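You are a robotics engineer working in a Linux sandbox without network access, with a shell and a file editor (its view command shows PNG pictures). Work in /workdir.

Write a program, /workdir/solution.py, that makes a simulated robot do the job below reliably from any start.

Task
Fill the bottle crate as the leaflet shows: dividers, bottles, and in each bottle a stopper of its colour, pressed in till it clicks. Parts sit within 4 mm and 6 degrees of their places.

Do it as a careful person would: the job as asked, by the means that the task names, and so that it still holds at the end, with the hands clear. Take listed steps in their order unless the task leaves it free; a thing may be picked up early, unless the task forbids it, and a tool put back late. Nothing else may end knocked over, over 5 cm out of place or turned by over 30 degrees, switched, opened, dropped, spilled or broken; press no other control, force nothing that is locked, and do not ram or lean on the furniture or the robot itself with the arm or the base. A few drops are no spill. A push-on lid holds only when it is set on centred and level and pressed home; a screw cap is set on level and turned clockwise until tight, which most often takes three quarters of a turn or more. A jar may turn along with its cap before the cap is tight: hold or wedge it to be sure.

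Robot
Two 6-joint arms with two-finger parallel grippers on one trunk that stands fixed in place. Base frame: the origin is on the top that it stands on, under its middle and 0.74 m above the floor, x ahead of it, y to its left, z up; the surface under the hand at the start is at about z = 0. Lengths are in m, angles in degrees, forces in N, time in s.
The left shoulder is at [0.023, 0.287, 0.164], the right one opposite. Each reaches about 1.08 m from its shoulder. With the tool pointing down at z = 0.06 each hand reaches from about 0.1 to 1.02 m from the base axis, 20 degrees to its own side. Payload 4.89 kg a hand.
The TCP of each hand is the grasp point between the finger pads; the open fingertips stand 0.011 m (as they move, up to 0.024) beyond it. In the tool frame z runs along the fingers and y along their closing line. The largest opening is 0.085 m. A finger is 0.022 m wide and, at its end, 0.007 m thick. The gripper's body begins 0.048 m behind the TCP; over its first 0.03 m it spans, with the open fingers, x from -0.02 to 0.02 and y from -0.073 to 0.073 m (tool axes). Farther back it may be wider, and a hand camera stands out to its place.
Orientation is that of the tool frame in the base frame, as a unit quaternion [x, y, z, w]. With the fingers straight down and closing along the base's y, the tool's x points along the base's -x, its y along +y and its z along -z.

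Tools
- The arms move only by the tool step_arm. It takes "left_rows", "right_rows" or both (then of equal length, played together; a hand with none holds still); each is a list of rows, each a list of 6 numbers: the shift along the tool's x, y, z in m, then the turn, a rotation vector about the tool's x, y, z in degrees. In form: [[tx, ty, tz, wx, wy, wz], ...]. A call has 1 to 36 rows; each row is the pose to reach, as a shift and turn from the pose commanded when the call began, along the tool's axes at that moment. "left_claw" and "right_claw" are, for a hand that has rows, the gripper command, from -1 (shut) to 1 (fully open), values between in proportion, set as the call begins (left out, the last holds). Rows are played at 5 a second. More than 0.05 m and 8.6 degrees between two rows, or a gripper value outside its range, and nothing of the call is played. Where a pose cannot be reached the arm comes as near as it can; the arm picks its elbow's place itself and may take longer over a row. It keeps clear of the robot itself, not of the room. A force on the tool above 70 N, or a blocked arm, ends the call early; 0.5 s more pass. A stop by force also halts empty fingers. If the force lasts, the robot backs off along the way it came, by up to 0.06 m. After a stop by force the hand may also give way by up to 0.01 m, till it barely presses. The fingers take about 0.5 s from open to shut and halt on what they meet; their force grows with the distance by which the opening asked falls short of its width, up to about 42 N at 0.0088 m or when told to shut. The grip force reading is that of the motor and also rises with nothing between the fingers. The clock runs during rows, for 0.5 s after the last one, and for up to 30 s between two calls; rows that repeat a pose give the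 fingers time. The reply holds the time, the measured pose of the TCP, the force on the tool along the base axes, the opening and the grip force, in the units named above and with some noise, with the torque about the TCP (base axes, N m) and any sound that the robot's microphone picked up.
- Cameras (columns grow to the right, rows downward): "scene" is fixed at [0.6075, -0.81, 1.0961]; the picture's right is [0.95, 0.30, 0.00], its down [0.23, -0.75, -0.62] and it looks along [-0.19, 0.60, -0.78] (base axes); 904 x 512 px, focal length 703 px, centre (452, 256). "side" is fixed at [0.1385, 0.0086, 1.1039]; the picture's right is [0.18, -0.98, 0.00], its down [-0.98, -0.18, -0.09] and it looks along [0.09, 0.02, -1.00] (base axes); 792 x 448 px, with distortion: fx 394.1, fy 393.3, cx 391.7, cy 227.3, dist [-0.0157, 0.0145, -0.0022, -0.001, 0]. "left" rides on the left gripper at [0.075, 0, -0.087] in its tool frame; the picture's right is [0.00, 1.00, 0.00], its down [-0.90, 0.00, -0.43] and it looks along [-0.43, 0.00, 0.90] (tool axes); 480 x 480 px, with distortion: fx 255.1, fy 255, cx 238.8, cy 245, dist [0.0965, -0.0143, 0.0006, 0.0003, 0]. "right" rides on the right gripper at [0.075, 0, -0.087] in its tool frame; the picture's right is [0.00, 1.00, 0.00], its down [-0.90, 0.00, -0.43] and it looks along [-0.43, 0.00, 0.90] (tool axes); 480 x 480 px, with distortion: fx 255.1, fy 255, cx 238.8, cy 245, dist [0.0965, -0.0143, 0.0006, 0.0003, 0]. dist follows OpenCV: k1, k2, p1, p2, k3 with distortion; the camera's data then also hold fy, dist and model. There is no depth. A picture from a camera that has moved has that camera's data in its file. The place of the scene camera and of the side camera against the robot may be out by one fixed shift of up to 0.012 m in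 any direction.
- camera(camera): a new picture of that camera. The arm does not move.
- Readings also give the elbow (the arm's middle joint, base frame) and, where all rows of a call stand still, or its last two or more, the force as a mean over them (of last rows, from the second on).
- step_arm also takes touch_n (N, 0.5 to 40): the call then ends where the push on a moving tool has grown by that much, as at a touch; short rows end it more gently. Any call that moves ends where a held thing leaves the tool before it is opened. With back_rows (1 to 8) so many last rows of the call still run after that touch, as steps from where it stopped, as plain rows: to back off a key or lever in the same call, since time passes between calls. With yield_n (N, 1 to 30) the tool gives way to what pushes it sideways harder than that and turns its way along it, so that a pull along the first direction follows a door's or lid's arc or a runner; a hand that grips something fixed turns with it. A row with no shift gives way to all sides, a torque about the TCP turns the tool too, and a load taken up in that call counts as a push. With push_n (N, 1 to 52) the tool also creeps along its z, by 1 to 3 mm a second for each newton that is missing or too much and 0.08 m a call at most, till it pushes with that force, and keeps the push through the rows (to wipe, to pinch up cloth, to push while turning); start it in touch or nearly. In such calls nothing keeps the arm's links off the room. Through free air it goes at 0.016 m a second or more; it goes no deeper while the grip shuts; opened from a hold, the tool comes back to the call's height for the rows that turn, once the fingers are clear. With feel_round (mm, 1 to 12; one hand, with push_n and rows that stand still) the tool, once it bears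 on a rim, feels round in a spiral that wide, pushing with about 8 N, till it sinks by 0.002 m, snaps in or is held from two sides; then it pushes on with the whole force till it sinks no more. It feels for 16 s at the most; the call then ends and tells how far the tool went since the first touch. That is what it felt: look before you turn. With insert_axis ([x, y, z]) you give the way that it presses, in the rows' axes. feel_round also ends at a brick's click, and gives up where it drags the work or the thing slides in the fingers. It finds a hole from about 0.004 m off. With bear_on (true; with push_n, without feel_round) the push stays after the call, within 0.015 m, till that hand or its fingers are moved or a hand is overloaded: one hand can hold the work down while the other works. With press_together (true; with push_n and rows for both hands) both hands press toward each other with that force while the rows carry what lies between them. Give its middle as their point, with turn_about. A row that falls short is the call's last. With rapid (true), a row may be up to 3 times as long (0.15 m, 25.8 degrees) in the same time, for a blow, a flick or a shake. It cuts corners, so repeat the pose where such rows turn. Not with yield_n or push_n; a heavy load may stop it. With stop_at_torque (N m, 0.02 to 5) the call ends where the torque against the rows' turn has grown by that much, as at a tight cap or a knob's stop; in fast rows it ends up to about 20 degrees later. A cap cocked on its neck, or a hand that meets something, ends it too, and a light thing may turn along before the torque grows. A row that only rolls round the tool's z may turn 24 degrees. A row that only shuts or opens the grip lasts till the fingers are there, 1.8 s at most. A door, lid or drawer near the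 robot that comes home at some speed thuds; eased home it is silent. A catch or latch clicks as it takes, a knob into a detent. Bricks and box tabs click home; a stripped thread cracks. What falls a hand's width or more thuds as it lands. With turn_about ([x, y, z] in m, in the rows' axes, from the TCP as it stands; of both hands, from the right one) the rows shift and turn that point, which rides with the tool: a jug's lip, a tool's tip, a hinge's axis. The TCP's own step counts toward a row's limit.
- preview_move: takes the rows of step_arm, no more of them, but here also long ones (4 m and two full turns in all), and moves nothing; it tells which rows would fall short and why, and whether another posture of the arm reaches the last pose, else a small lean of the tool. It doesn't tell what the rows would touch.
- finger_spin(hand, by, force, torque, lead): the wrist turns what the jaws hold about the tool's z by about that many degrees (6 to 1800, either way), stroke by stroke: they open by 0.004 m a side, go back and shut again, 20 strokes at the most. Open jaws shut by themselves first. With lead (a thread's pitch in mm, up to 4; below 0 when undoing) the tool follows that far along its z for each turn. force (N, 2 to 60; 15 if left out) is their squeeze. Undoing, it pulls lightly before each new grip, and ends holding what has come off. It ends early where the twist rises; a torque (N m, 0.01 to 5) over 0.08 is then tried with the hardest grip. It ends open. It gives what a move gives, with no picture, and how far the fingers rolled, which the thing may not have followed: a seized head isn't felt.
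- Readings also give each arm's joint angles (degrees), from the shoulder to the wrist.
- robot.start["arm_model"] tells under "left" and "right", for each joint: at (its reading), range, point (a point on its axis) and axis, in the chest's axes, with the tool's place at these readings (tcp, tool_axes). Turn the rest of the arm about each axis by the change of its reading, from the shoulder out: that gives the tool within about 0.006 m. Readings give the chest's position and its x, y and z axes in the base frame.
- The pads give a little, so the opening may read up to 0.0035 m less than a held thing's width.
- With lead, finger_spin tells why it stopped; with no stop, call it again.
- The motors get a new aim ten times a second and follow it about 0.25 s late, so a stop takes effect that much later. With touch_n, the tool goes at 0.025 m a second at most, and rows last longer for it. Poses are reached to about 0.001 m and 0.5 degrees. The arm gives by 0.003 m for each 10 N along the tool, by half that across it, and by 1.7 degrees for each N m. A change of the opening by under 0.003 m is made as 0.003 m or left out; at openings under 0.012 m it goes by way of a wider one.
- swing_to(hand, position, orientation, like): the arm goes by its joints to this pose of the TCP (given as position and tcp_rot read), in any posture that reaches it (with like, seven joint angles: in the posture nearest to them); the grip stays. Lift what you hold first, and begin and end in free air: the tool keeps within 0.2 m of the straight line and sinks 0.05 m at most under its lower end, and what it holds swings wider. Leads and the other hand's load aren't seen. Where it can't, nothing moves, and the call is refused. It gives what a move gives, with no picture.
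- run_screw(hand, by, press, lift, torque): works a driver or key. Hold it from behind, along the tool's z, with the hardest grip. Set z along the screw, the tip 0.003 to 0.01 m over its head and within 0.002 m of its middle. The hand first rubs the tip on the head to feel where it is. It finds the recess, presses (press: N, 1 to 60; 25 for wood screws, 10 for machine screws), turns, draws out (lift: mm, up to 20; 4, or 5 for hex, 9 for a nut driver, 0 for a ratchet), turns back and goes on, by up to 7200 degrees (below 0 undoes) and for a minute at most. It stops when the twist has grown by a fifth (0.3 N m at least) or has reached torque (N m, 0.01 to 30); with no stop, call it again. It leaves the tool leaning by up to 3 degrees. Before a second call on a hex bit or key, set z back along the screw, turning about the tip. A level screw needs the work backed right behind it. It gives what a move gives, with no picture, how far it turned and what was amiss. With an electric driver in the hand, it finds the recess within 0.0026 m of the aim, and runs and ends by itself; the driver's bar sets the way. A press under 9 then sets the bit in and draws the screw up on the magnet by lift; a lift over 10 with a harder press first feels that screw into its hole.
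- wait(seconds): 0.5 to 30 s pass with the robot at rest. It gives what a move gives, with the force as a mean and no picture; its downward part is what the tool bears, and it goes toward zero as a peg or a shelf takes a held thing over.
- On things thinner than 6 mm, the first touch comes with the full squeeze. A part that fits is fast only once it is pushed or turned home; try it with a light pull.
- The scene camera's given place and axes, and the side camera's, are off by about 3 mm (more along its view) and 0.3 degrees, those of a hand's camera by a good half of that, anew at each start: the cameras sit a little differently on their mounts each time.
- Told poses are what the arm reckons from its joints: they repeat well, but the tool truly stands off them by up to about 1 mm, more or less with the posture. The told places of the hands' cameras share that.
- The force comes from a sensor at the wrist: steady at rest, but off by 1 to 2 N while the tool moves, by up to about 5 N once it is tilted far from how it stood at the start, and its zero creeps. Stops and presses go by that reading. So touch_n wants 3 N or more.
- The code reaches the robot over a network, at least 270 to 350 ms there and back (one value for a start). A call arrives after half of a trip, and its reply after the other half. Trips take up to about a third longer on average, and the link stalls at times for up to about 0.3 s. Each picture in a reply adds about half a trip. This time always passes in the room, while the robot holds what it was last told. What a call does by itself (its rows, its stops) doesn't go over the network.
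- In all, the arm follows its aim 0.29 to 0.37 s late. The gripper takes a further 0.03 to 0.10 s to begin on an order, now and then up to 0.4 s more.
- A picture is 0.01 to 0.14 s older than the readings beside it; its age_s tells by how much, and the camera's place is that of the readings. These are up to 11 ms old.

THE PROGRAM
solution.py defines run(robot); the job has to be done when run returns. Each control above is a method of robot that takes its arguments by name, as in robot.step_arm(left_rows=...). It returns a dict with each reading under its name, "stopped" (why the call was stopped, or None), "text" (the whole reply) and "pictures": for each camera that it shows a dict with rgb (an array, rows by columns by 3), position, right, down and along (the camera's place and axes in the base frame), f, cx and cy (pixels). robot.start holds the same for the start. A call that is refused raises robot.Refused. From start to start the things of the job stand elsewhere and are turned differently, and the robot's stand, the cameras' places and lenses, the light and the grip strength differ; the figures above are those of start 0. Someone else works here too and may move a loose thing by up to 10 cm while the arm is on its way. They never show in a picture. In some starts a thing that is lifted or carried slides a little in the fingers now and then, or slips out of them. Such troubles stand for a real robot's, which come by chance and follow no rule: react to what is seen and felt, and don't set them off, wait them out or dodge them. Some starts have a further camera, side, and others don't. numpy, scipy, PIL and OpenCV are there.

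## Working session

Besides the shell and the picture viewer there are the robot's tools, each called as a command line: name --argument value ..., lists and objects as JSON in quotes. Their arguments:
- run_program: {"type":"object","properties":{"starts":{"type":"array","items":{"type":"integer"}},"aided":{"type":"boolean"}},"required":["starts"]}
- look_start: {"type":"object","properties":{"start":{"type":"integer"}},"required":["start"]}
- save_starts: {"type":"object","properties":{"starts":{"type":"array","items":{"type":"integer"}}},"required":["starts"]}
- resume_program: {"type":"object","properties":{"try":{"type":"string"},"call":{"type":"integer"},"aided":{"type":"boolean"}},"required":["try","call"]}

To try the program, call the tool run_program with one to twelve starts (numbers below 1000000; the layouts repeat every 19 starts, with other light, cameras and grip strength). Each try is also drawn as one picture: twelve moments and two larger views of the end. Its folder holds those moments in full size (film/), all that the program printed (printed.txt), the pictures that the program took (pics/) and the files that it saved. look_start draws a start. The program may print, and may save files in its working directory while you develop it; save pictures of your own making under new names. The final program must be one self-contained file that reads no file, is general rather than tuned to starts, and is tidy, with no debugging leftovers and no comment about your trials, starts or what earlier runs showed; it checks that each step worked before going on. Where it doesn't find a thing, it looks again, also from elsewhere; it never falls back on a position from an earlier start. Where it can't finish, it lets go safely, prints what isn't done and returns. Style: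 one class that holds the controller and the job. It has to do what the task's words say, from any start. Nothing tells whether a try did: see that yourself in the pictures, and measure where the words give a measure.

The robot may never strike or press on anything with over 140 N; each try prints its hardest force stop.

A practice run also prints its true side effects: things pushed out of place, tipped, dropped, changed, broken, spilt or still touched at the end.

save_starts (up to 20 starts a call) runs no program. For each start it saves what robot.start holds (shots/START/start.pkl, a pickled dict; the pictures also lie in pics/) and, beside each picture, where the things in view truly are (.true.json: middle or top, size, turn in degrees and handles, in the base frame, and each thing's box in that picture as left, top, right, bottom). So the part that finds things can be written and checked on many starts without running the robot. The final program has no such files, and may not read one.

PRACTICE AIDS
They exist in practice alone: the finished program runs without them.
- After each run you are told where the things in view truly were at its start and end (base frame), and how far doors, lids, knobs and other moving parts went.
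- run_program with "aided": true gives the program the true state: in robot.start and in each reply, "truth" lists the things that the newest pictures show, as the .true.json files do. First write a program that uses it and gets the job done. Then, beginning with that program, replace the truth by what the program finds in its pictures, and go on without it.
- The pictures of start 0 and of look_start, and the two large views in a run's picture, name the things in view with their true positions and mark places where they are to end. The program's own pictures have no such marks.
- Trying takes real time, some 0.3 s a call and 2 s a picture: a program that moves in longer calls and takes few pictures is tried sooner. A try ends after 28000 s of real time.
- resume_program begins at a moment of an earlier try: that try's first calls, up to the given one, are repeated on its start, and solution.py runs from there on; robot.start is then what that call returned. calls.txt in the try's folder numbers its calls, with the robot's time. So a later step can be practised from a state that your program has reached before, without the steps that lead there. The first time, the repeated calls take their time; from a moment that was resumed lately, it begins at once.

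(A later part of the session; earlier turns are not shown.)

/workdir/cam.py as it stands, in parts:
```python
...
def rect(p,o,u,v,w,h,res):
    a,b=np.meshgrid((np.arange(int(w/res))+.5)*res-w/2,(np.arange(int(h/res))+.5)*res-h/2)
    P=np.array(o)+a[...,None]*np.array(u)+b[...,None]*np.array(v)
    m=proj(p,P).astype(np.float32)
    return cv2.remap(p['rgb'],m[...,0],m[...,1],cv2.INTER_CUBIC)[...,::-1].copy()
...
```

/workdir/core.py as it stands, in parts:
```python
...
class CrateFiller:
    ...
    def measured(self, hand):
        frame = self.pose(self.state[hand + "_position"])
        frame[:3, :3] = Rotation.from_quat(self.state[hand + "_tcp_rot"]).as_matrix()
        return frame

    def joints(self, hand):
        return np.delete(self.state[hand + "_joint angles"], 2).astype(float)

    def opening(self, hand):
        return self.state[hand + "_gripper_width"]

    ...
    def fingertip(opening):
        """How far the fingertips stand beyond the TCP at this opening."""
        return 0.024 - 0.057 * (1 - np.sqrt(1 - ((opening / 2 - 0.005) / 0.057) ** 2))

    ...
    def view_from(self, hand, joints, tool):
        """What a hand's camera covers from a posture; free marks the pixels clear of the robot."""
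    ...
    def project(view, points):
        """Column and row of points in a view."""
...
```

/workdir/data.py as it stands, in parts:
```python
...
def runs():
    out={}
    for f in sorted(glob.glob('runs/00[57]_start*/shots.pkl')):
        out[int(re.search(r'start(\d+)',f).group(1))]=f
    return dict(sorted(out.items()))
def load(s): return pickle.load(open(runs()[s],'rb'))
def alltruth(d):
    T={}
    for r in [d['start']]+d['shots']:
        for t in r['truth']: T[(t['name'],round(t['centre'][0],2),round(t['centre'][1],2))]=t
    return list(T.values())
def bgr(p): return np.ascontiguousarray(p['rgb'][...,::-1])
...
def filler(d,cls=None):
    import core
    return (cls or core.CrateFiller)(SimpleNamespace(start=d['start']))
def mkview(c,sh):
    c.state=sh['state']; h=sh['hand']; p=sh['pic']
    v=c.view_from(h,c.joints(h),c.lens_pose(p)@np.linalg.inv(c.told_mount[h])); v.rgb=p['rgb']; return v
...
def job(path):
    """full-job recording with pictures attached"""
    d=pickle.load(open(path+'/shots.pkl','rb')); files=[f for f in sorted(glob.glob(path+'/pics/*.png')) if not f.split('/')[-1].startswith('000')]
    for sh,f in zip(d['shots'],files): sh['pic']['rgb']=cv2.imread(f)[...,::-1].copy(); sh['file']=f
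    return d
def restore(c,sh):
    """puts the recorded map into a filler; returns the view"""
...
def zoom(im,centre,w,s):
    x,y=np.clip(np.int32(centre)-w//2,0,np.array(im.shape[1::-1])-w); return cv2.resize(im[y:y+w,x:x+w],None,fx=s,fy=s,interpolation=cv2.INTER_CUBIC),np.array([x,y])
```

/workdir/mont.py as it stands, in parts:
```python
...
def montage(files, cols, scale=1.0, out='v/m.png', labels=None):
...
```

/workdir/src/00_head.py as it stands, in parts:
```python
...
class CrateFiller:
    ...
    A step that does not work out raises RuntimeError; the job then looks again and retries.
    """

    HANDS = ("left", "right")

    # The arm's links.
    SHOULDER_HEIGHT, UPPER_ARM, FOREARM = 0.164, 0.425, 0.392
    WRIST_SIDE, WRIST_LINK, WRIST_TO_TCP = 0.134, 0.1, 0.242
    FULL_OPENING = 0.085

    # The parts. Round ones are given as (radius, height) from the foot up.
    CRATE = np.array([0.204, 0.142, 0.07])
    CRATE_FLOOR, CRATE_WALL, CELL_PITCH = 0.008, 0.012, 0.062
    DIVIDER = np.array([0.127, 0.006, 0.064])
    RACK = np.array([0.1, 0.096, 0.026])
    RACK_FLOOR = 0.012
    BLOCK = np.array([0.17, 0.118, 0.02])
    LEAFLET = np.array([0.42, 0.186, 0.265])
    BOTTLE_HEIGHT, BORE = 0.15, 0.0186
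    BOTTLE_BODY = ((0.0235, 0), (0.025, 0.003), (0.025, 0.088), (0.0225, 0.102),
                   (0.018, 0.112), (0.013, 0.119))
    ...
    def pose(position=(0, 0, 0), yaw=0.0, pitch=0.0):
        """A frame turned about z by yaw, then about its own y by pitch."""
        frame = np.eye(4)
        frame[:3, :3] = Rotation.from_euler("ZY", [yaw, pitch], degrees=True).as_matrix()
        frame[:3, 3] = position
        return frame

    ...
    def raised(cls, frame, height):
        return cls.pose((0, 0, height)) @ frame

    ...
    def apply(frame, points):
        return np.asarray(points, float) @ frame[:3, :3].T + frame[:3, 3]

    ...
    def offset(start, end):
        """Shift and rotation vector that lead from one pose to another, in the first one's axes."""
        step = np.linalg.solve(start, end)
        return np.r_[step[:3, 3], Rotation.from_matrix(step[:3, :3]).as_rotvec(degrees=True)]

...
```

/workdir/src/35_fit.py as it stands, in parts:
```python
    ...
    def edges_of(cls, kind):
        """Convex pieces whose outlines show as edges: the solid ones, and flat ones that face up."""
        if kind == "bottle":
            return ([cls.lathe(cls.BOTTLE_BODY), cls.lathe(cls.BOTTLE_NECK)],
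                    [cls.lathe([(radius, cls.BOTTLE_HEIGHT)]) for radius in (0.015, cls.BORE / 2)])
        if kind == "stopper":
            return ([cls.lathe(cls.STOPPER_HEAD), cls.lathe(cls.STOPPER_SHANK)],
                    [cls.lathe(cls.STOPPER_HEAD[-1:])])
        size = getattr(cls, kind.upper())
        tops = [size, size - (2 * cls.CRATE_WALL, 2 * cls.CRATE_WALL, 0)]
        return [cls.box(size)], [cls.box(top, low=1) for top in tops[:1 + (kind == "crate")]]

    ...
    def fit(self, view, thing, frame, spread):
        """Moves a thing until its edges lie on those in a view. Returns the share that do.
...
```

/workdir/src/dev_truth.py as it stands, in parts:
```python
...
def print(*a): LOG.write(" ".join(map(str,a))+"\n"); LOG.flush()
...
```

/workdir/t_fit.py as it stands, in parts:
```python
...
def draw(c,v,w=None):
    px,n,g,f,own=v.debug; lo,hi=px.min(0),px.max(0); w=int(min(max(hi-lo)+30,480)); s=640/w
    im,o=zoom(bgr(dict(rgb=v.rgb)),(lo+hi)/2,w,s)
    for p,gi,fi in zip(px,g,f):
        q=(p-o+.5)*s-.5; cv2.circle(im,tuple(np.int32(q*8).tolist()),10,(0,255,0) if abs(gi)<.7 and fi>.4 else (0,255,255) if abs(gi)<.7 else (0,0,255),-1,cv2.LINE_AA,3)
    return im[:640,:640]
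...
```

View /workdir/v/m.png

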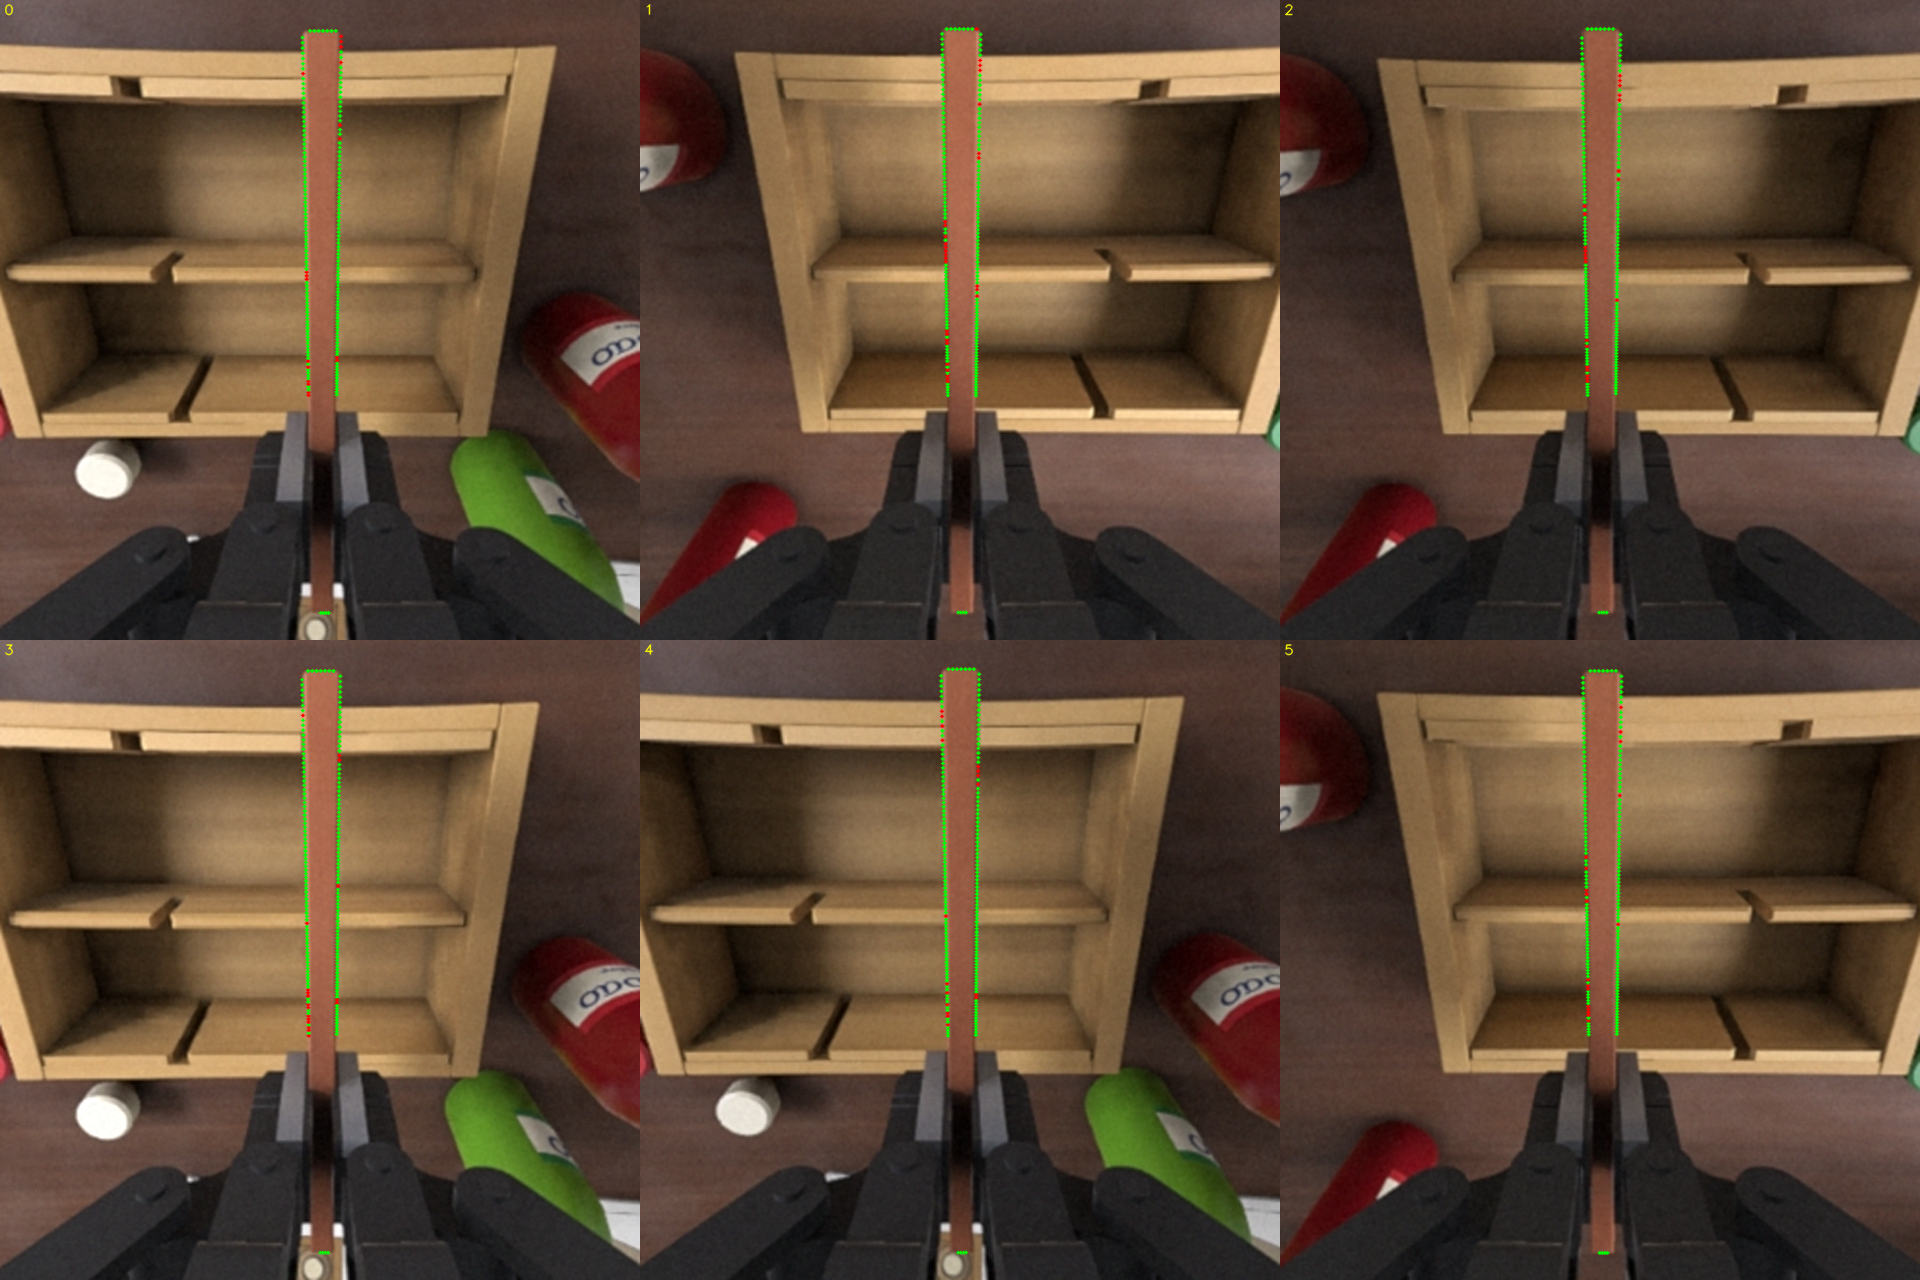

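```bash
cd /workdir && cat > t_pad.py <<'E'
from data import *; from mont import montage; import itertools
ims=[]
for r,k in (('010_start9',2),('010_start4',3),('010_start9',13)):
    d=job('runs/'+r); c=filler(d); sh=d['shots'][k]; v=restore(c,sh); w=c.opening(v.hand); tip=c.fingertip(w)
    for s in (-1,1):
        B=np.array(list(itertools.product((-.011,.011),(s*w/2,s*(w/2+.007)),(tip-.0375,tip))))
        px=c.project(v,c.apply(v.tool,B)); im,o=zoom(np.uint8(255*(bgr(dict(rgb=v.rgb))/255)**.7),px.mean(0),128,5)
        for p in px: cv2.circle(im,tuple(np.int32(((p-o+.5)*5-.5)).tolist()),3,(0,255,0),-1)
        ims.append(im)
montage(ims[0::2]+ims[1::2],3,1,'v/m.png')
E
python3 t_pad.py
```

```text
(no output)
```

View /workdir/v/m.png

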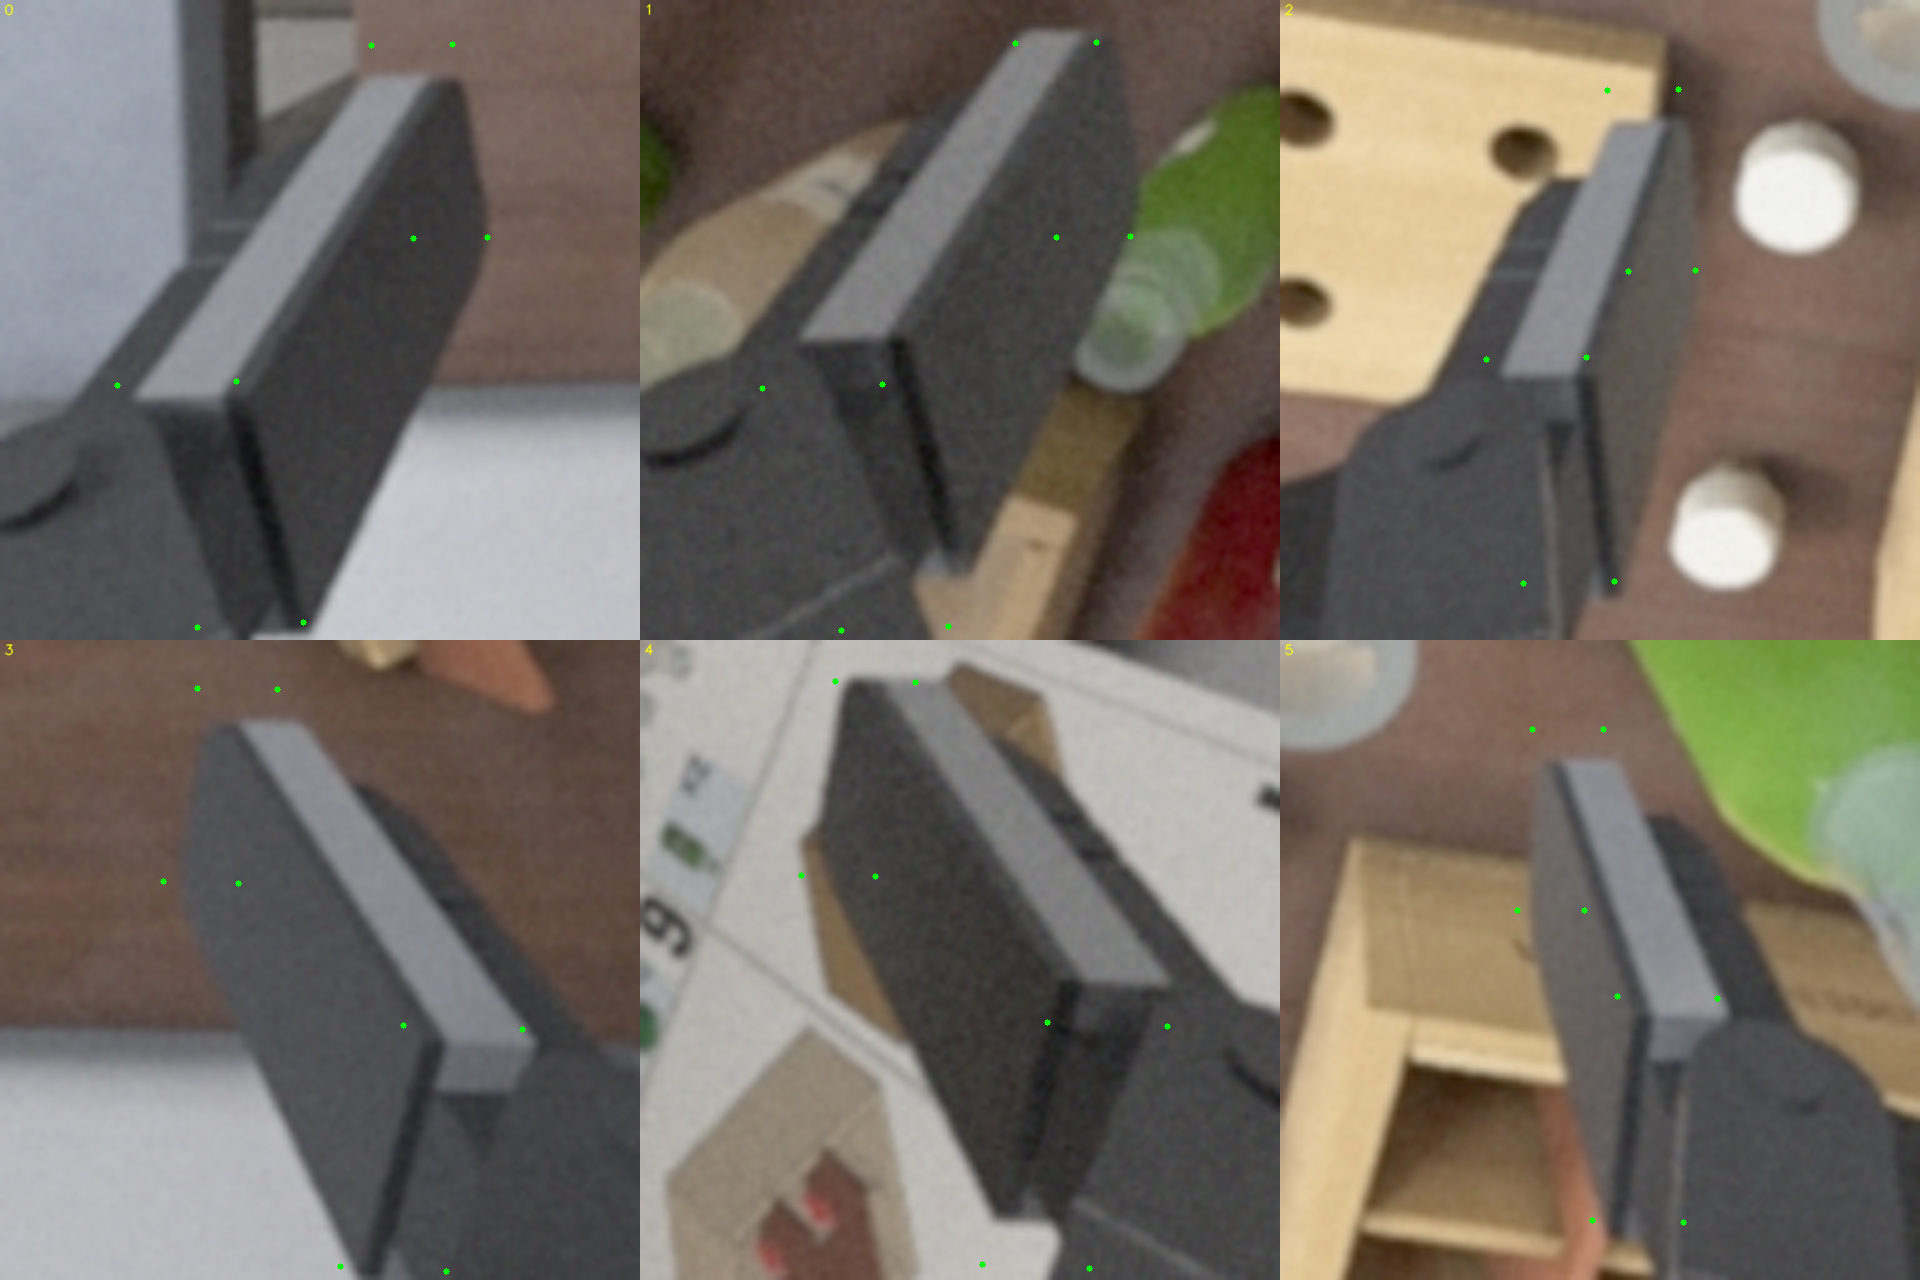

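```bash
cd /workdir && python3 - <<'E'
p='/workdir/src/35_fit.py'; s=open(p).read()
s=s.replace('''        size = getattr(cls, kind.upper())
        tops =''','''        if kind == "pads":
            return [], [np.array([(-z, side * y, 0.011) for y in cls.PAD_Y for z in cls.PAD_Z])
                        for side in (-1, 1)]
        size = getattr(cls, kind.upper())
        tops =''')
open(p,'w').write(s)
p='/workdir/src/00_head.py'; s=open(p).read()
s=s.replace("    FULL_OPENING = 0.085\n","    FULL_OPENING = 0.085\n\n    # The light side face of a finger's pad in the tool frame, with the fingers fully open.\n    PAD_Y, PAD_Z = (0.0435, 0.0492), (-0.0270, 0.0098)\n")
open(p,'w').write(s)
E
./mk truth; cat > t_pad.py <<'E'
from data import *; from t_fit import draw; from mont import montage; import itertools,core,sys
np.set_printoptions(suppress=True,linewidth=200,precision=2)
def padfit(c,v):
    x=SimpleNamespace(kind='pads',pose=v.tool@c.pose(pitch=90)); old=v.free; v.free=np.ones_like(old); T=c.things; c.things=[]
    q=c.fit(v,x,v.tool,np.array([.003,.003,.003,0,0,.3])); v.free=old; c.things=T
    e=c.offset(v.tool,x.pose@c.pose(pitch=-90))*[1e3,1e3,1e3,1,1,1]
    px,n,g,f,own=v.debug; res=[]
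    out=np.sign(np.sum((px-np.where(own[:,1:2]>0,px[own[:,1]>0].mean(0),px[own[:,1]<0].mean(0)))*n,1))*g
    for m in (abs(abs(own[:,1])-c.PAD_Y[0])<1e-5,abs(abs(own[:,1])-c.PAD_Y[1])<1e-5,abs(own[:,0]+c.PAD_Z[0])<1e-5,abs(own[:,0]+c.PAD_Z[1])<1e-5): res.append(np.median(out[m]))
    return q,e[[0,1,2,5]],np.array(res)
if __name__=='__main__':
  E=[];R=[];D=[];ims=[]
  for s in runs():
    d=load(s); c=filler(d); T=alltruth(d)
    for h in c.HANDS:
        c.state=d['start']; v=c.view_from(h,c.joints(h),c.measured(h)); v.rgb=d['start']['pictures'][h]['rgb']; q,e,r=padfit(c,v); ims.append(draw(c,v))
        more=[padfit(c,mkview(c,sh)) for sh in d['shots'] if sh['hand']==h and sh['state'][h+'_gripper_width']>.084]
        line=f"{s} {h[0]} q{q:.2f} {e} later {np.mean([m[1] for m in more],0)} sd {np.std([m[1] for m in more],0)} q{min(m[0] for m in more):.2f}"; e=np.mean([m[1] for m in more],0)
        for sh in d['shots']:
            if sh['hand']==h and sh['tag']=='bottle crate':
                t=[t for t in T if t['name']=='bottle crate'][0]; v=mkview(c,sh); x=SimpleNamespace(kind='crate',pose=c.pose([*t['centre'][:2],0],t['yaw'])); P=x.pose.copy()
                c.fit(v,x,c.raised(x.pose,.07),np.array([.003,.003,.003,0,0,1])); ce=(x.pose-P)[:3,3]@v.tool[:3,:3]*1e3; line+=f' crate-pad {ce-e[:3]}'; D.append(ce-e[:3])
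        print(line); E.append(e); R+=[m[2] for m in more]
  print('mean',np.mean(E,0),'sd',np.std(E,0),'res in,out,base,tip',np.mean(R,0),'crate-pad',np.mean(D,0),np.std(D,0)); montage(ims[:6],3,1,'v/m.png')
E
export OMP_NUM_THREADS=1; python3 t_pad.py
```

```text
0 l q0.64 [ 3.35  0.36 -5.78  0.09] later [ 3.19  0.22 -4.57  0.01] sd [0.05 0.06 1.54 0.03] q0.64
0 r q0.61 [ 1.07  0.52 -5.46 -0.25] later [-1.49 -1.49 -0.45 -0.15] sd [1.48 1.23 2.78 0.1 ] q0.62 crate-pad [ 2.08  1.18 -1.51]
1 l q0.67 [ 0.67  2.26 -3.34  0.06] later [ 0.67  2.35 -2.14  0.19] sd [0.06 0.11 1.54 0.09] q0.67
1 r q0.75 [-1.49 -0.38 -0.08  0.13] later [-1.51 -0.41 -1.69  0.16] sd [0.02 0.02 1.63 0.04] q0.67 crate-pad [-0.12 -0.37  0.87]
2 l q0.65 [-0.64  1.48 -1.41  0.03] later [-0.64  1.53 -1.3   0.11] sd [0.01 0.09 0.16 0.2 ] q0.68
2 r q0.68 [-0.4  -1.36 -2.06 -0.2 ] later [-2.12  0.01 -1.23 -0.12] sd [1.73 1.36 2.67 0.07] q0.59 crate-pad [ 1.9  -0.63 -0.85]
3 l q0.70 [-1.58  1.33  1.32 -0.02] later [-1.57  1.34  1.27 -0.03] sd [0.05 0.04 0.05 0.04] q0.69
3 r q0.62 [-2.96 -0.1   0.66 -0.02] later [-3.34 -0.06  1.17 -0.  ] sd [0.08 0.17 0.1  0.02] q0.65 crate-pad [-1.71 -0.39  3.41]
4 l q0.64 [ 2.68  1.15 -3.52  0.01] later [ 2.53  1.14 -3.12  0.22] sd [0.09 0.06 0.07 0.11] q0.69
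4 r q0.63 [ 0.19  1.08 -2.24  0.1 ] later [ 0.39  0.94 -2.52  0.13] sd [0.18 0.15 0.27 0.01] q0.63 crate-pad [-0.06 -0.01  2.65]
5 l q0.64 [-1.49 -0.99 -0.54 -0.06] later [-3.58  0.97  0.32  0.04] sd [1.78 1.16 3.29 0.09] q0.59
5 r q0.72 [-1.24 -0.45 -2.56 -0.17] later [-1.24 -0.44 -4.23 -0.11] sd [0.01 0.02 1.67 0.06] q0.63 crate-pad [ 1.45 -0.95  1.19]
7 l q0.59 [-1.81  0.87 -3.1   0.03] later [-2.27  1.24 -1.67  0.05] sd [0.01 0.08 1.47 0.15] q0.62
7 r q0.68 [-1.43 -0.24 -0.97  0.  ] later [-1.32 -0.16 -1.3   0.05] sd [0.13 0.1  0.24 0.05] q0.66 crate-pad [-0.09  0.54  3.16]
8 l q0.68 [-0.22  0.85 -3.37  0.22] later [-0.14  0.77 -1.87  0.04] sd [0.18 0.1  1.72 0.2 ] q0.71
8 r q0.58 [ 1.77 -0.15 -3.17  0.06] later [ 1.98 -0.14 -2.44  0.07] sd [0.36 0.01 1.25 0.02] q0.61 crate-pad [ 1.03 -0.47  2.8 ]
9 l q0.63 [ 2.19 -0.21 -4.77  0.18] later [ 1.67 -0.32 -2.38  0.14] sd [0.12 0.16 1.73 0.12] q0.65
9 r q0.67 [-0.29  0.8  -4.92  0.05] later [-0.3   0.8  -1.47  0.02] sd [0.02 0.03 0.02 0.04] q0.73 crate-pad [-0.32 -0.16 -0.54]
13 l q0.69 [ 0.65  0.61 -2.09  0.09] later [ 0.66  0.59 -2.01  0.05] sd [0.03 0.05 0.15 0.08] q0.69
13 r q0.60 [0.79 0.12 0.25 0.05] later [ 0.98 -0.05 -0.08  0.04] sd [0.2  0.17 0.24 0.05] q0.59 crate-pad [-0.68 -0.11  3.73]
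14 l q0.63 [ 0.67 -0.24 -0.13  0.06] later [ 0.59  0.06 -0.14  0.17] sd [0.2  0.21 0.97 0.1 ] q0.64
14 r q0.72 [0.62 0.4  0.83 0.08] later [ 0.7   0.51 -0.38  0.15] sd [0.08 0.04 0.19 0.08] q0.67 crate-pad [-0.81 -0.44  4.08]
17 l q0.63 [-1.48 -0.08 -5.08 -0.27] later [-1.37 -0.04 -3.32 -0.11] sd [0.08 0.06 1.69 0.13] q0.63
17 r q0.62 [ 0.27 -0.8  -4.16  0.32] later [ 0.35 -0.83 -3.39  0.12] sd [0.14 0.09 1.53 0.12] q0.60 crate-pad [ 1.11 -0.77  2.44]
18 l q0.72 [-0.23 -0.45  1.42 -0.12] later [-0.21 -0.42 -1.1  -0.03] sd [0.01 0.05 1.44 0.12] q0.64
18 r q0.62 [ 2.01  0.78 -2.89  0.04] later [ 2.12  0.77 -2.39  0.18] sd [0.15 0.16 1.58 0.08] q0.60 crate-pad [-1.47  0.45  1.77]
mean [-0.2   0.34 -1.63  0.05] sd [1.71 0.82 1.45 0.1 ] res in,out,base,tip [-0.8  -0.21 -0.01 -0.05] crate-pad [ 0.18 -0.17  1.78] [1.19 0.57 1.76]
```

```bash
cd /workdir && cat > t_pad2.py <<'E'
from data import *; import cam; from mont import montage
np.set_printoptions(suppress=True,linewidth=200,precision=2)
R=[];ims=[]
for s in range(19):
    st=pickle.load(open(f'shots/{s}/start.pkl','rb')); c=filler(dict(start=st))
    for h in c.HANDS:
        T=c.measured(h); row=[]
        for sg in (-1,1):
            im=cam.rect(st['pictures'][h],c.apply(T,[.011,sg*.047,-.009]),T[:3,1]*sg,T[:3,2],0.024,0.056,0.0001); g=cv2.GaussianBlur(im.mean(2),(0,0),2)
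            if s<4: ims.append(im)
            py=g[150:400].mean(0); d=np.gradient(py); k=np.argmax(ndi:=np.convolve(py,np.ones(45),'same')*(abs(np.arange(240)-120)<60)); a=k-50+np.argmax(d[k-50:k]); b=k+np.argmin(d[k:k+50])
            pz=g[:,a+12:b-12].mean(1); dz=np.gradient(pz); z0=30+np.argmax(dz[30:180]); z1=380+np.argmax(abs(dz[380:540]))
            row.append([35+(a+.5)/10,35+(b+.5)/10,-37+(z0+.5)/10,-37+(z1+.5)/10])
        R.append(np.mean(row,0))
R=np.array(R); print(np.median(R,0),R.mean(0),R.std(0)); print('width',np.median(R[:,1]-R[:,0]),'len',np.median(R[:,3]-R[:,2]), np.median((R[:,3]-R[:,2])/(R[:,1]+R[:,0]))*np.mean(R[:,1]+R[:,0]))
montage(ims,8,1,'v/m.png')
E
python3 t_pad2.py
```

```text
[ 47.98  52.02 -28.23   8.32] [ 47.41  52.07 -28.3    7.81] [2.54 2.18 2.6  3.06]
width 5.074999999999999 len 35.2 36.271286372199434/workdir/t_pad2.py:12: RuntimeWarning: Mean of empty slice.
  pz=g[:,a+12:b-12].mean(1); dz=np.gradient(pz); z0=30+np.argmax(dz[30:180]); z1=380+np.argmax(abs(dz[380:540]))
numpy/_core/_methods.py:136: RuntimeWarning: invalid value encountered in divide
  ret = um.true_divide(
```

View /workdir/v/m.png

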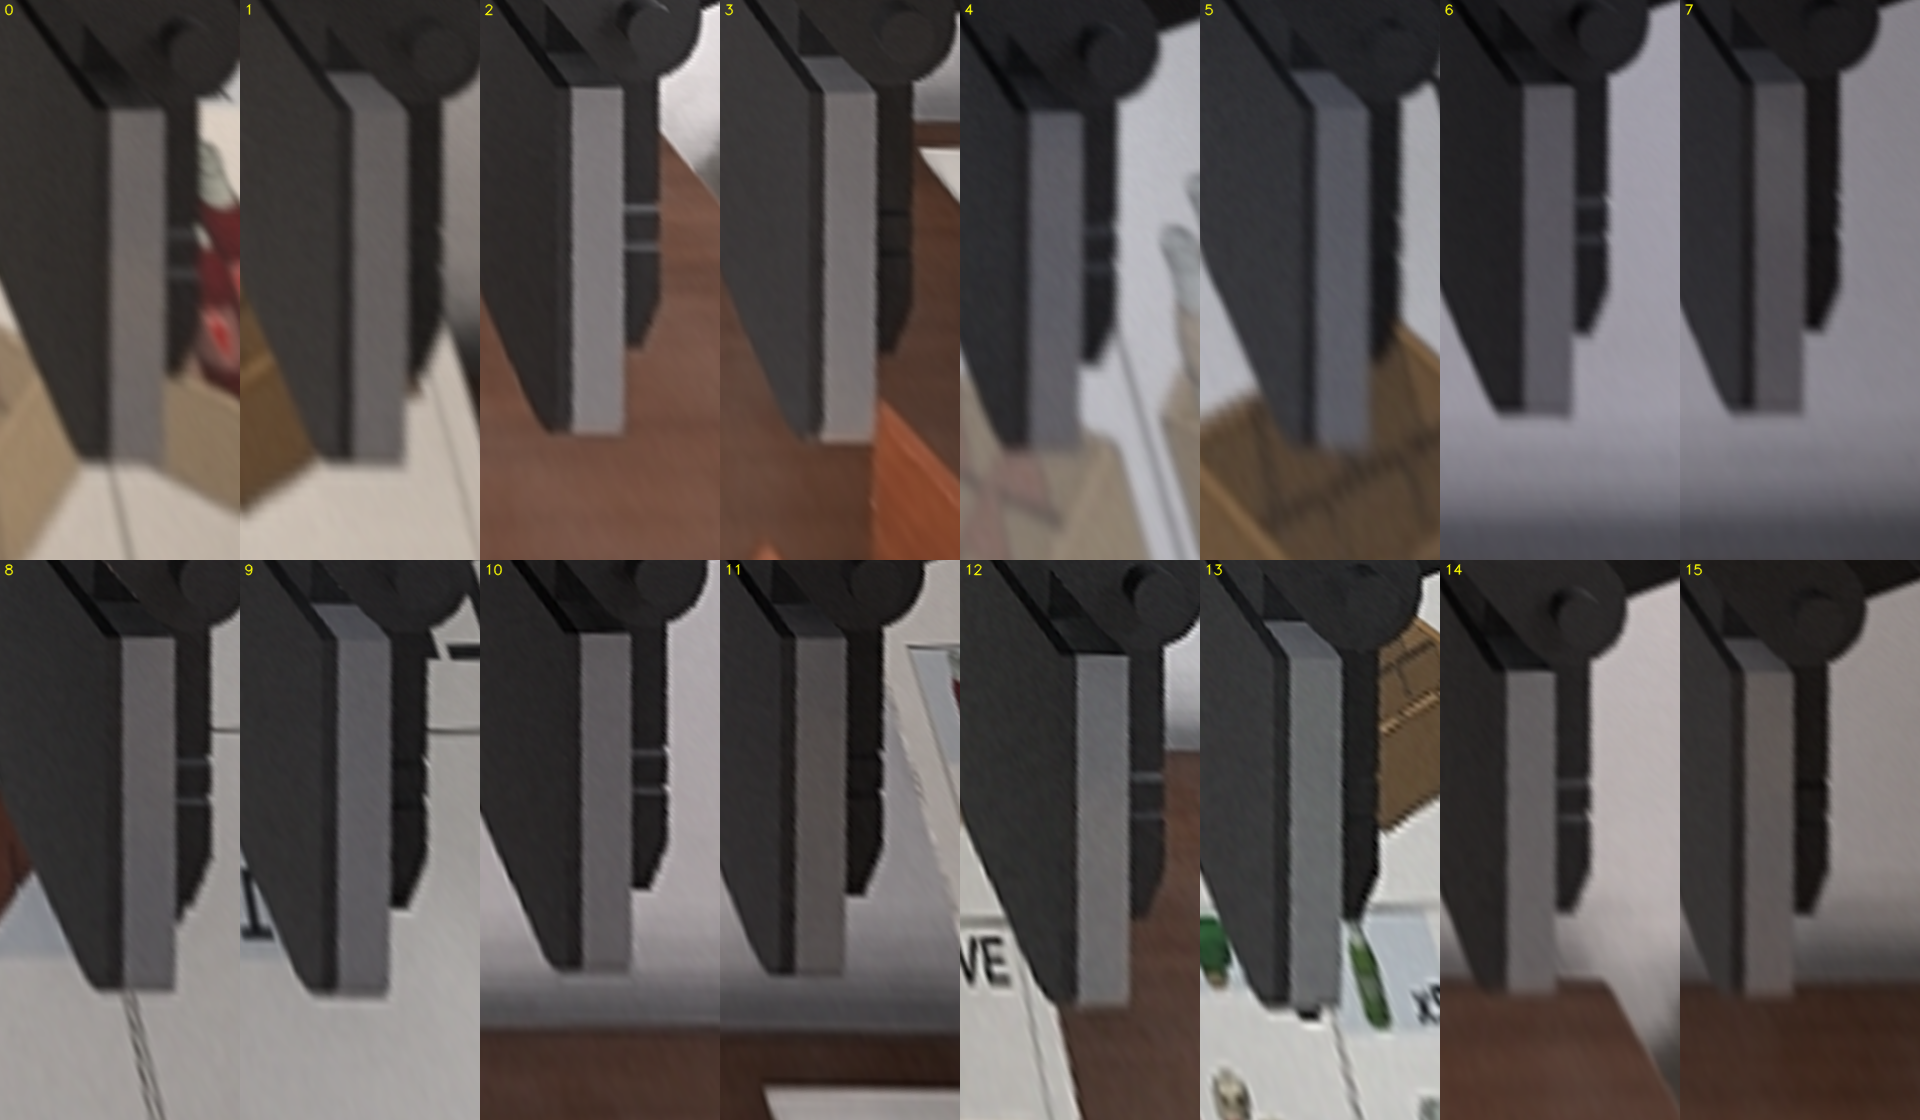

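```bash
cd /workdir && sed -i 's/PAD_Y, PAD_Z = .*/PAD_Y, PAD_Z = (0.0466, 0.0518), (-0.0278, 0.0067)/' src/00_head.py && ./mk truth && export OMP_NUM_THREADS=1; python3 t_pad.py
```

```text
0 l q0.85 [-0.36  0.1   2.31 -0.  ] later [-0.31  0.12  2.22 -0.05] sd [0.02 0.04 0.04 0.05] q0.89
0 r q0.94 [-2.4   0.51  2.15 -0.27] later [-2.4   0.51  2.14 -0.27] sd [0.01 0.01 0.01 0.  ] q0.92 crate-pad [ 3.   -0.82 -4.09]
1 l q0.84 [-2.99  2.4   4.64 -0.01] later [-1.23  1.07  2.89  0.05] sd [1.73 1.36 1.77 0.03] q0.74
1 r q0.89 [-5.15 -0.47  4.16  0.13] later [-5.11 -0.46  4.38  0.13] sd [0.01 0.01 0.49 0.04] q0.82 crate-pad [ 3.47 -0.32 -5.21]
2 l q0.89 [-0.69 -1.35 -0.63 -0.22] later [-0.69 -1.35 -0.63 -0.22] sd [0.01 0.02 0.02 0.01] q0.90
2 r q0.90 [-3.92 -1.4   1.93 -0.21] later [-3.92 -1.4   1.93 -0.2 ] sd [0.   0.01 0.01 0.02] q0.92 crate-pad [ 3.7   0.78 -4.01]
3 l q0.91 [-1.66 -1.49  2.06 -0.23] later [-1.66 -1.45  2.01 -0.18] sd [0.01 0.03 0.07 0.08] q0.91
3 r q0.63 [-7.53 -0.09  1.89 -0.04] later [-7.54 -0.06  1.69  0.  ] sd [0.01 0.01 0.17 0.03] q0.63 crate-pad [ 2.49 -0.39  2.89]
4 l q0.83 [-1.28  1.13  5.52 -0.03] later [-1.23  1.18  5.24  0.07] sd [0.02 0.04 0.67 0.05] q0.78
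4 r q0.86 [-3.33  0.98  5.72 -0.16] later [-3.32  1.07  5.73  0.05] sd [0.01 0.02 0.51 0.07] q0.83 crate-pad [ 3.65 -0.14 -5.6 ]
5 l q0.93 [-4.99 -1.01  3.52 -0.04] later [-4.99 -1.03  4.06 -0.03] sd [0.01 0.02 0.6  0.05] q0.86
5 r q0.89 [-4.83 -0.47  1.5  -0.16] later [-4.82 -0.47  1.5  -0.17] sd [0.01 0.02 0.03 0.02] q0.89 crate-pad [ 5.03 -0.92 -4.54]
7 l q0.63 [-5.84  1.26 -2.68  0.01] later [-4.06 -0.08  2.95 -0.07] sd [1.79 1.26 1.98 0.11] q0.68
7 r q0.91 [-5.02 -0.29  6.26 -0.08] later [-5.03 -0.3   6.21 -0.09] sd [0.01 0.04 0.36 0.1 ] q0.85 crate-pad [ 3.63  0.67 -4.34]
8 l q0.82 [-3.85  0.68  5.66 -0.04] later [-3.82  0.7   4.46 -0.1 ] sd [0.01 0.01 0.67 0.04] q0.81
8 r q0.90 [-1.61 -0.17  4.46 -0.02] later [-1.6  -0.12  5.18  0.07] sd [0.01 0.02 0.63 0.03] q0.85 crate-pad [ 4.61 -0.48 -4.82]
9 l q0.88 [-1.93 -0.38  3.54  0.11] later [-1.92 -0.36  3.52  0.1 ] sd [0.01 0.02 0.01 0.01] q0.90
9 r q0.88 [-4.04  0.76  2.75  0.01] later [-3.95  0.79  2.71  0.05] sd [0.03 0.02 0.05 0.02] q0.88 crate-pad [ 3.32 -0.15 -4.72]
13 l q0.83 [-3.03  0.56  6.64 -0.12] later [-3.04  0.59  5.62 -0.04] sd [0.03 0.04 0.11 0.05] q0.87
13 r q0.89 [-2.71  0.05  7.63 -0.03] later [-2.71  0.05  3.19 -0.06] sd [0.01 0.03 2.76 0.06] q0.66 crate-pad [ 3.01 -0.21  0.46]
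14 l q0.66 [-3.26 -0.05  1.67 -0.03] later [-3.25 -0.06  6.35 -0.08] sd [0.01 0.03 2.19 0.09] q0.68
14 r q0.64 [-2.96  0.31  1.59 -0.  ] later [-2.95  0.28  1.57 -0.09] sd [0.02 0.02 0.38 0.03] q0.64 crate-pad [ 2.84 -0.21  2.13]
17 l q0.87 [-5.39  0.15  2.73 -0.19] later [-5.37  0.14  2.81 -0.19] sd [0.01 0.02 0.05 0.06] q0.90
17 r q0.91 [-3.26 -1.02  3.43  0.09] later [-3.23 -0.98  3.39  0.11] sd [0.01 0.02 0.02 0.04] q0.89 crate-pad [ 4.69 -0.62 -4.34]
18 l q0.84 [-3.82 -0.48  6.25 -0.08] later [-3.79 -0.42  5.81 -0.  ] sd [0.   0.02 0.11 0.05] q0.90
18 r q0.88 [-1.46  0.76  5.22 -0.11] later [-1.46  0.83  4.79  0.05] sd [0.01 0.09 0.31 0.2 ] q0.88 crate-pad [ 2.11  0.39 -5.41]
mean [-3.21 -0.05  3.53 -0.04] sd [1.66 0.76 1.73 0.11] res in,out,base,tip [0.27 0.19 0.12 0.5 ] crate-pad [ 3.5  -0.19 -3.2 ] [0.83 0.5  2.83]
```

```bash
cd /workdir && sed -i 's/PAD_Y, PAD_Z = .*/PAD_Y, PAD_Z = (0.0440, 0.0491), (-0.0268, 0.0068)/' src/00_head.py && ./mk truth && export OMP_NUM_THREADS=1; python3 t_pad.py
```

```text
0 l q0.90 [ 3.14  0.09 -2.01 -0.12] later [ 3.15  0.13 -2.04 -0.04] sd [0.01 0.01 0.03 0.02] q0.93
0 r q0.96 [ 1.18  0.52 -2.22 -0.26] later [ 1.19  0.53 -2.21 -0.25] sd [0.01 0.01 0.01 0.01] q0.97 crate-pad [-0.59 -0.83  0.26]
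1 l q0.91 [0.57 2.38 0.36 0.22] later [0.57 2.34 0.26 0.08] sd [0.01 0.02 0.06 0.07] q0.94
1 r q0.95 [-1.49 -0.42 -0.28  0.13] later [-1.47 -0.42 -0.29  0.12] sd [0.   0.01 0.02 0.02] q0.96 crate-pad [-0.16 -0.35 -0.53]
2 l q0.94 [ 2.81 -1.27 -4.85 -0.14] later [ 2.8  -1.28 -4.83 -0.18] sd [0.01 0.02 0.02 0.02] q0.95
2 r q0.95 [-0.23 -1.36 -2.38 -0.22] later [-0.23 -1.37 -2.37 -0.23] sd [0.   0.01 0.01 0.01] q0.95 crate-pad [0.01 0.75 0.3 ]
3 l q0.95 [ 1.89 -1.4  -2.28 -0.16] later [ 1.89 -1.4  -2.26 -0.19] sd [0.   0.   0.01 0.02] q0.96
3 r q0.94 [-3.67 -0.09  4.51 -0.03] later [-3.66 -0.09  4.51 -0.04] sd [0.01 0.01 0.01 0.01] q0.97 crate-pad [-1.39 -0.36  0.07]
4 l q0.88 [ 2.23  1.02  0.7  -0.11] later [2.28 1.09 0.55 0.05] sd [0.01 0.02 0.02 0.02] q0.91
4 r q0.96 [0.3  1.07 0.53 0.11] later [0.3  1.06 0.53 0.09] sd [0.01 0.01 0.01 0.02] q0.97 crate-pad [ 0.03 -0.13 -0.39]
5 l q0.97 [-1.33 -0.95 -0.74  0.01] later [-1.33 -0.99 -0.79 -0.03] sd [0.   0.02 0.03 0.05] q0.96
5 r q0.94 [-1.19 -0.48 -2.77 -0.21] later [-1.19 -0.48 -2.77 -0.2 ] sd [0.01 0.01 0.01 0.01] q0.93 crate-pad [ 1.4  -0.91 -0.27]
7 l q0.92 [-2.12  1.17  0.53 -0.06] later [-2.13  1.17  0.54 -0.08] sd [0.01 0.02 0.02 0.03] q0.96
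7 r q0.96 [-1.36 -0.29  1.78 -0.09] later [-1.36 -0.28  1.78 -0.06] sd [0.01 0.01 0.02 0.01] q0.96 crate-pad [-0.04  0.65  0.09]
8 l q0.93 [-0.26  0.68 -0.31 -0.11] later [-0.24  0.67 -0.31 -0.15] sd [0.01 0.01 0.02 0.01] q0.94
8 r q0.95 [ 1.9  -0.15  0.24  0.04] later [ 1.9  -0.15  0.25  0.03] sd [0.   0.01 0.03 0.01] q0.97 crate-pad [ 1.11 -0.46  0.11]
9 l q0.92 [ 1.64 -0.31 -0.86  0.09] later [ 1.64 -0.3  -0.86  0.08] sd [0.01 0.02 0.02 0.01] q0.95
9 r q0.92 [-0.36  0.8  -1.66  0.05] later [-0.33  0.77 -1.62 -0.04] sd [0.01 0.03 0.09 0.07] q0.94 crate-pad [-0.3  -0.13 -0.39]
13 l q0.94 [ 0.59  0.54  1.29 -0.14] later [ 0.58  0.56  1.25 -0.1 ] sd [0.01 0.02 0.01 0.02] q0.94
13 r q0.96 [ 0.9   0.04  3.27 -0.11] later [ 0.9   0.04  3.27 -0.12] sd [0.01 0.01 0.01 0.01] q0.97 crate-pad [-0.61 -0.2   0.38]
14 l q0.93 [ 0.4  -0.06  2.78 -0.14] later [ 0.38 -0.01  2.71 -0.06] sd [0.01 0.01 0.04 0.03] q0.95
14 r q0.93 [0.61 0.4  3.03 0.07] later [0.6  0.46 2.94 0.18] sd [0.01 0.04 0.07 0.08] q0.93 crate-pad [-0.71 -0.4   0.76]
17 l q0.92 [-1.66  0.21 -1.52 -0.11] later [-1.66  0.2  -1.52 -0.13] sd [0.   0.01 0.03 0.01] q0.95
17 r q0.95 [ 0.35 -0.91 -1.01  0.09] later [ 0.36 -0.92 -1.    0.09] sd [0. 0. 0. 0.] q0.94 crate-pad [ 1.11 -0.69  0.04]
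18 l q0.93 [-0.16 -0.47  1.12 -0.1 ] later [-0.14 -0.47  1.12 -0.13] sd [0.01 0.01 0.01 0.01] q0.96
18 r q0.96 [2.11 0.86 0.04 0.22] later [2.11 0.87 0.03 0.24] sd [0.   0.   0.01 0.01] q0.96 crate-pad [-1.46  0.34 -0.65]
mean [ 0.27  0.07 -0.12 -0.04] sd [1.61 0.87 2.07 0.13] res in,out,base,tip [0.05 0.03 0.07 0.27] crate-pad [-0.12 -0.21 -0.02] [0.86 0.5  0.39]
```

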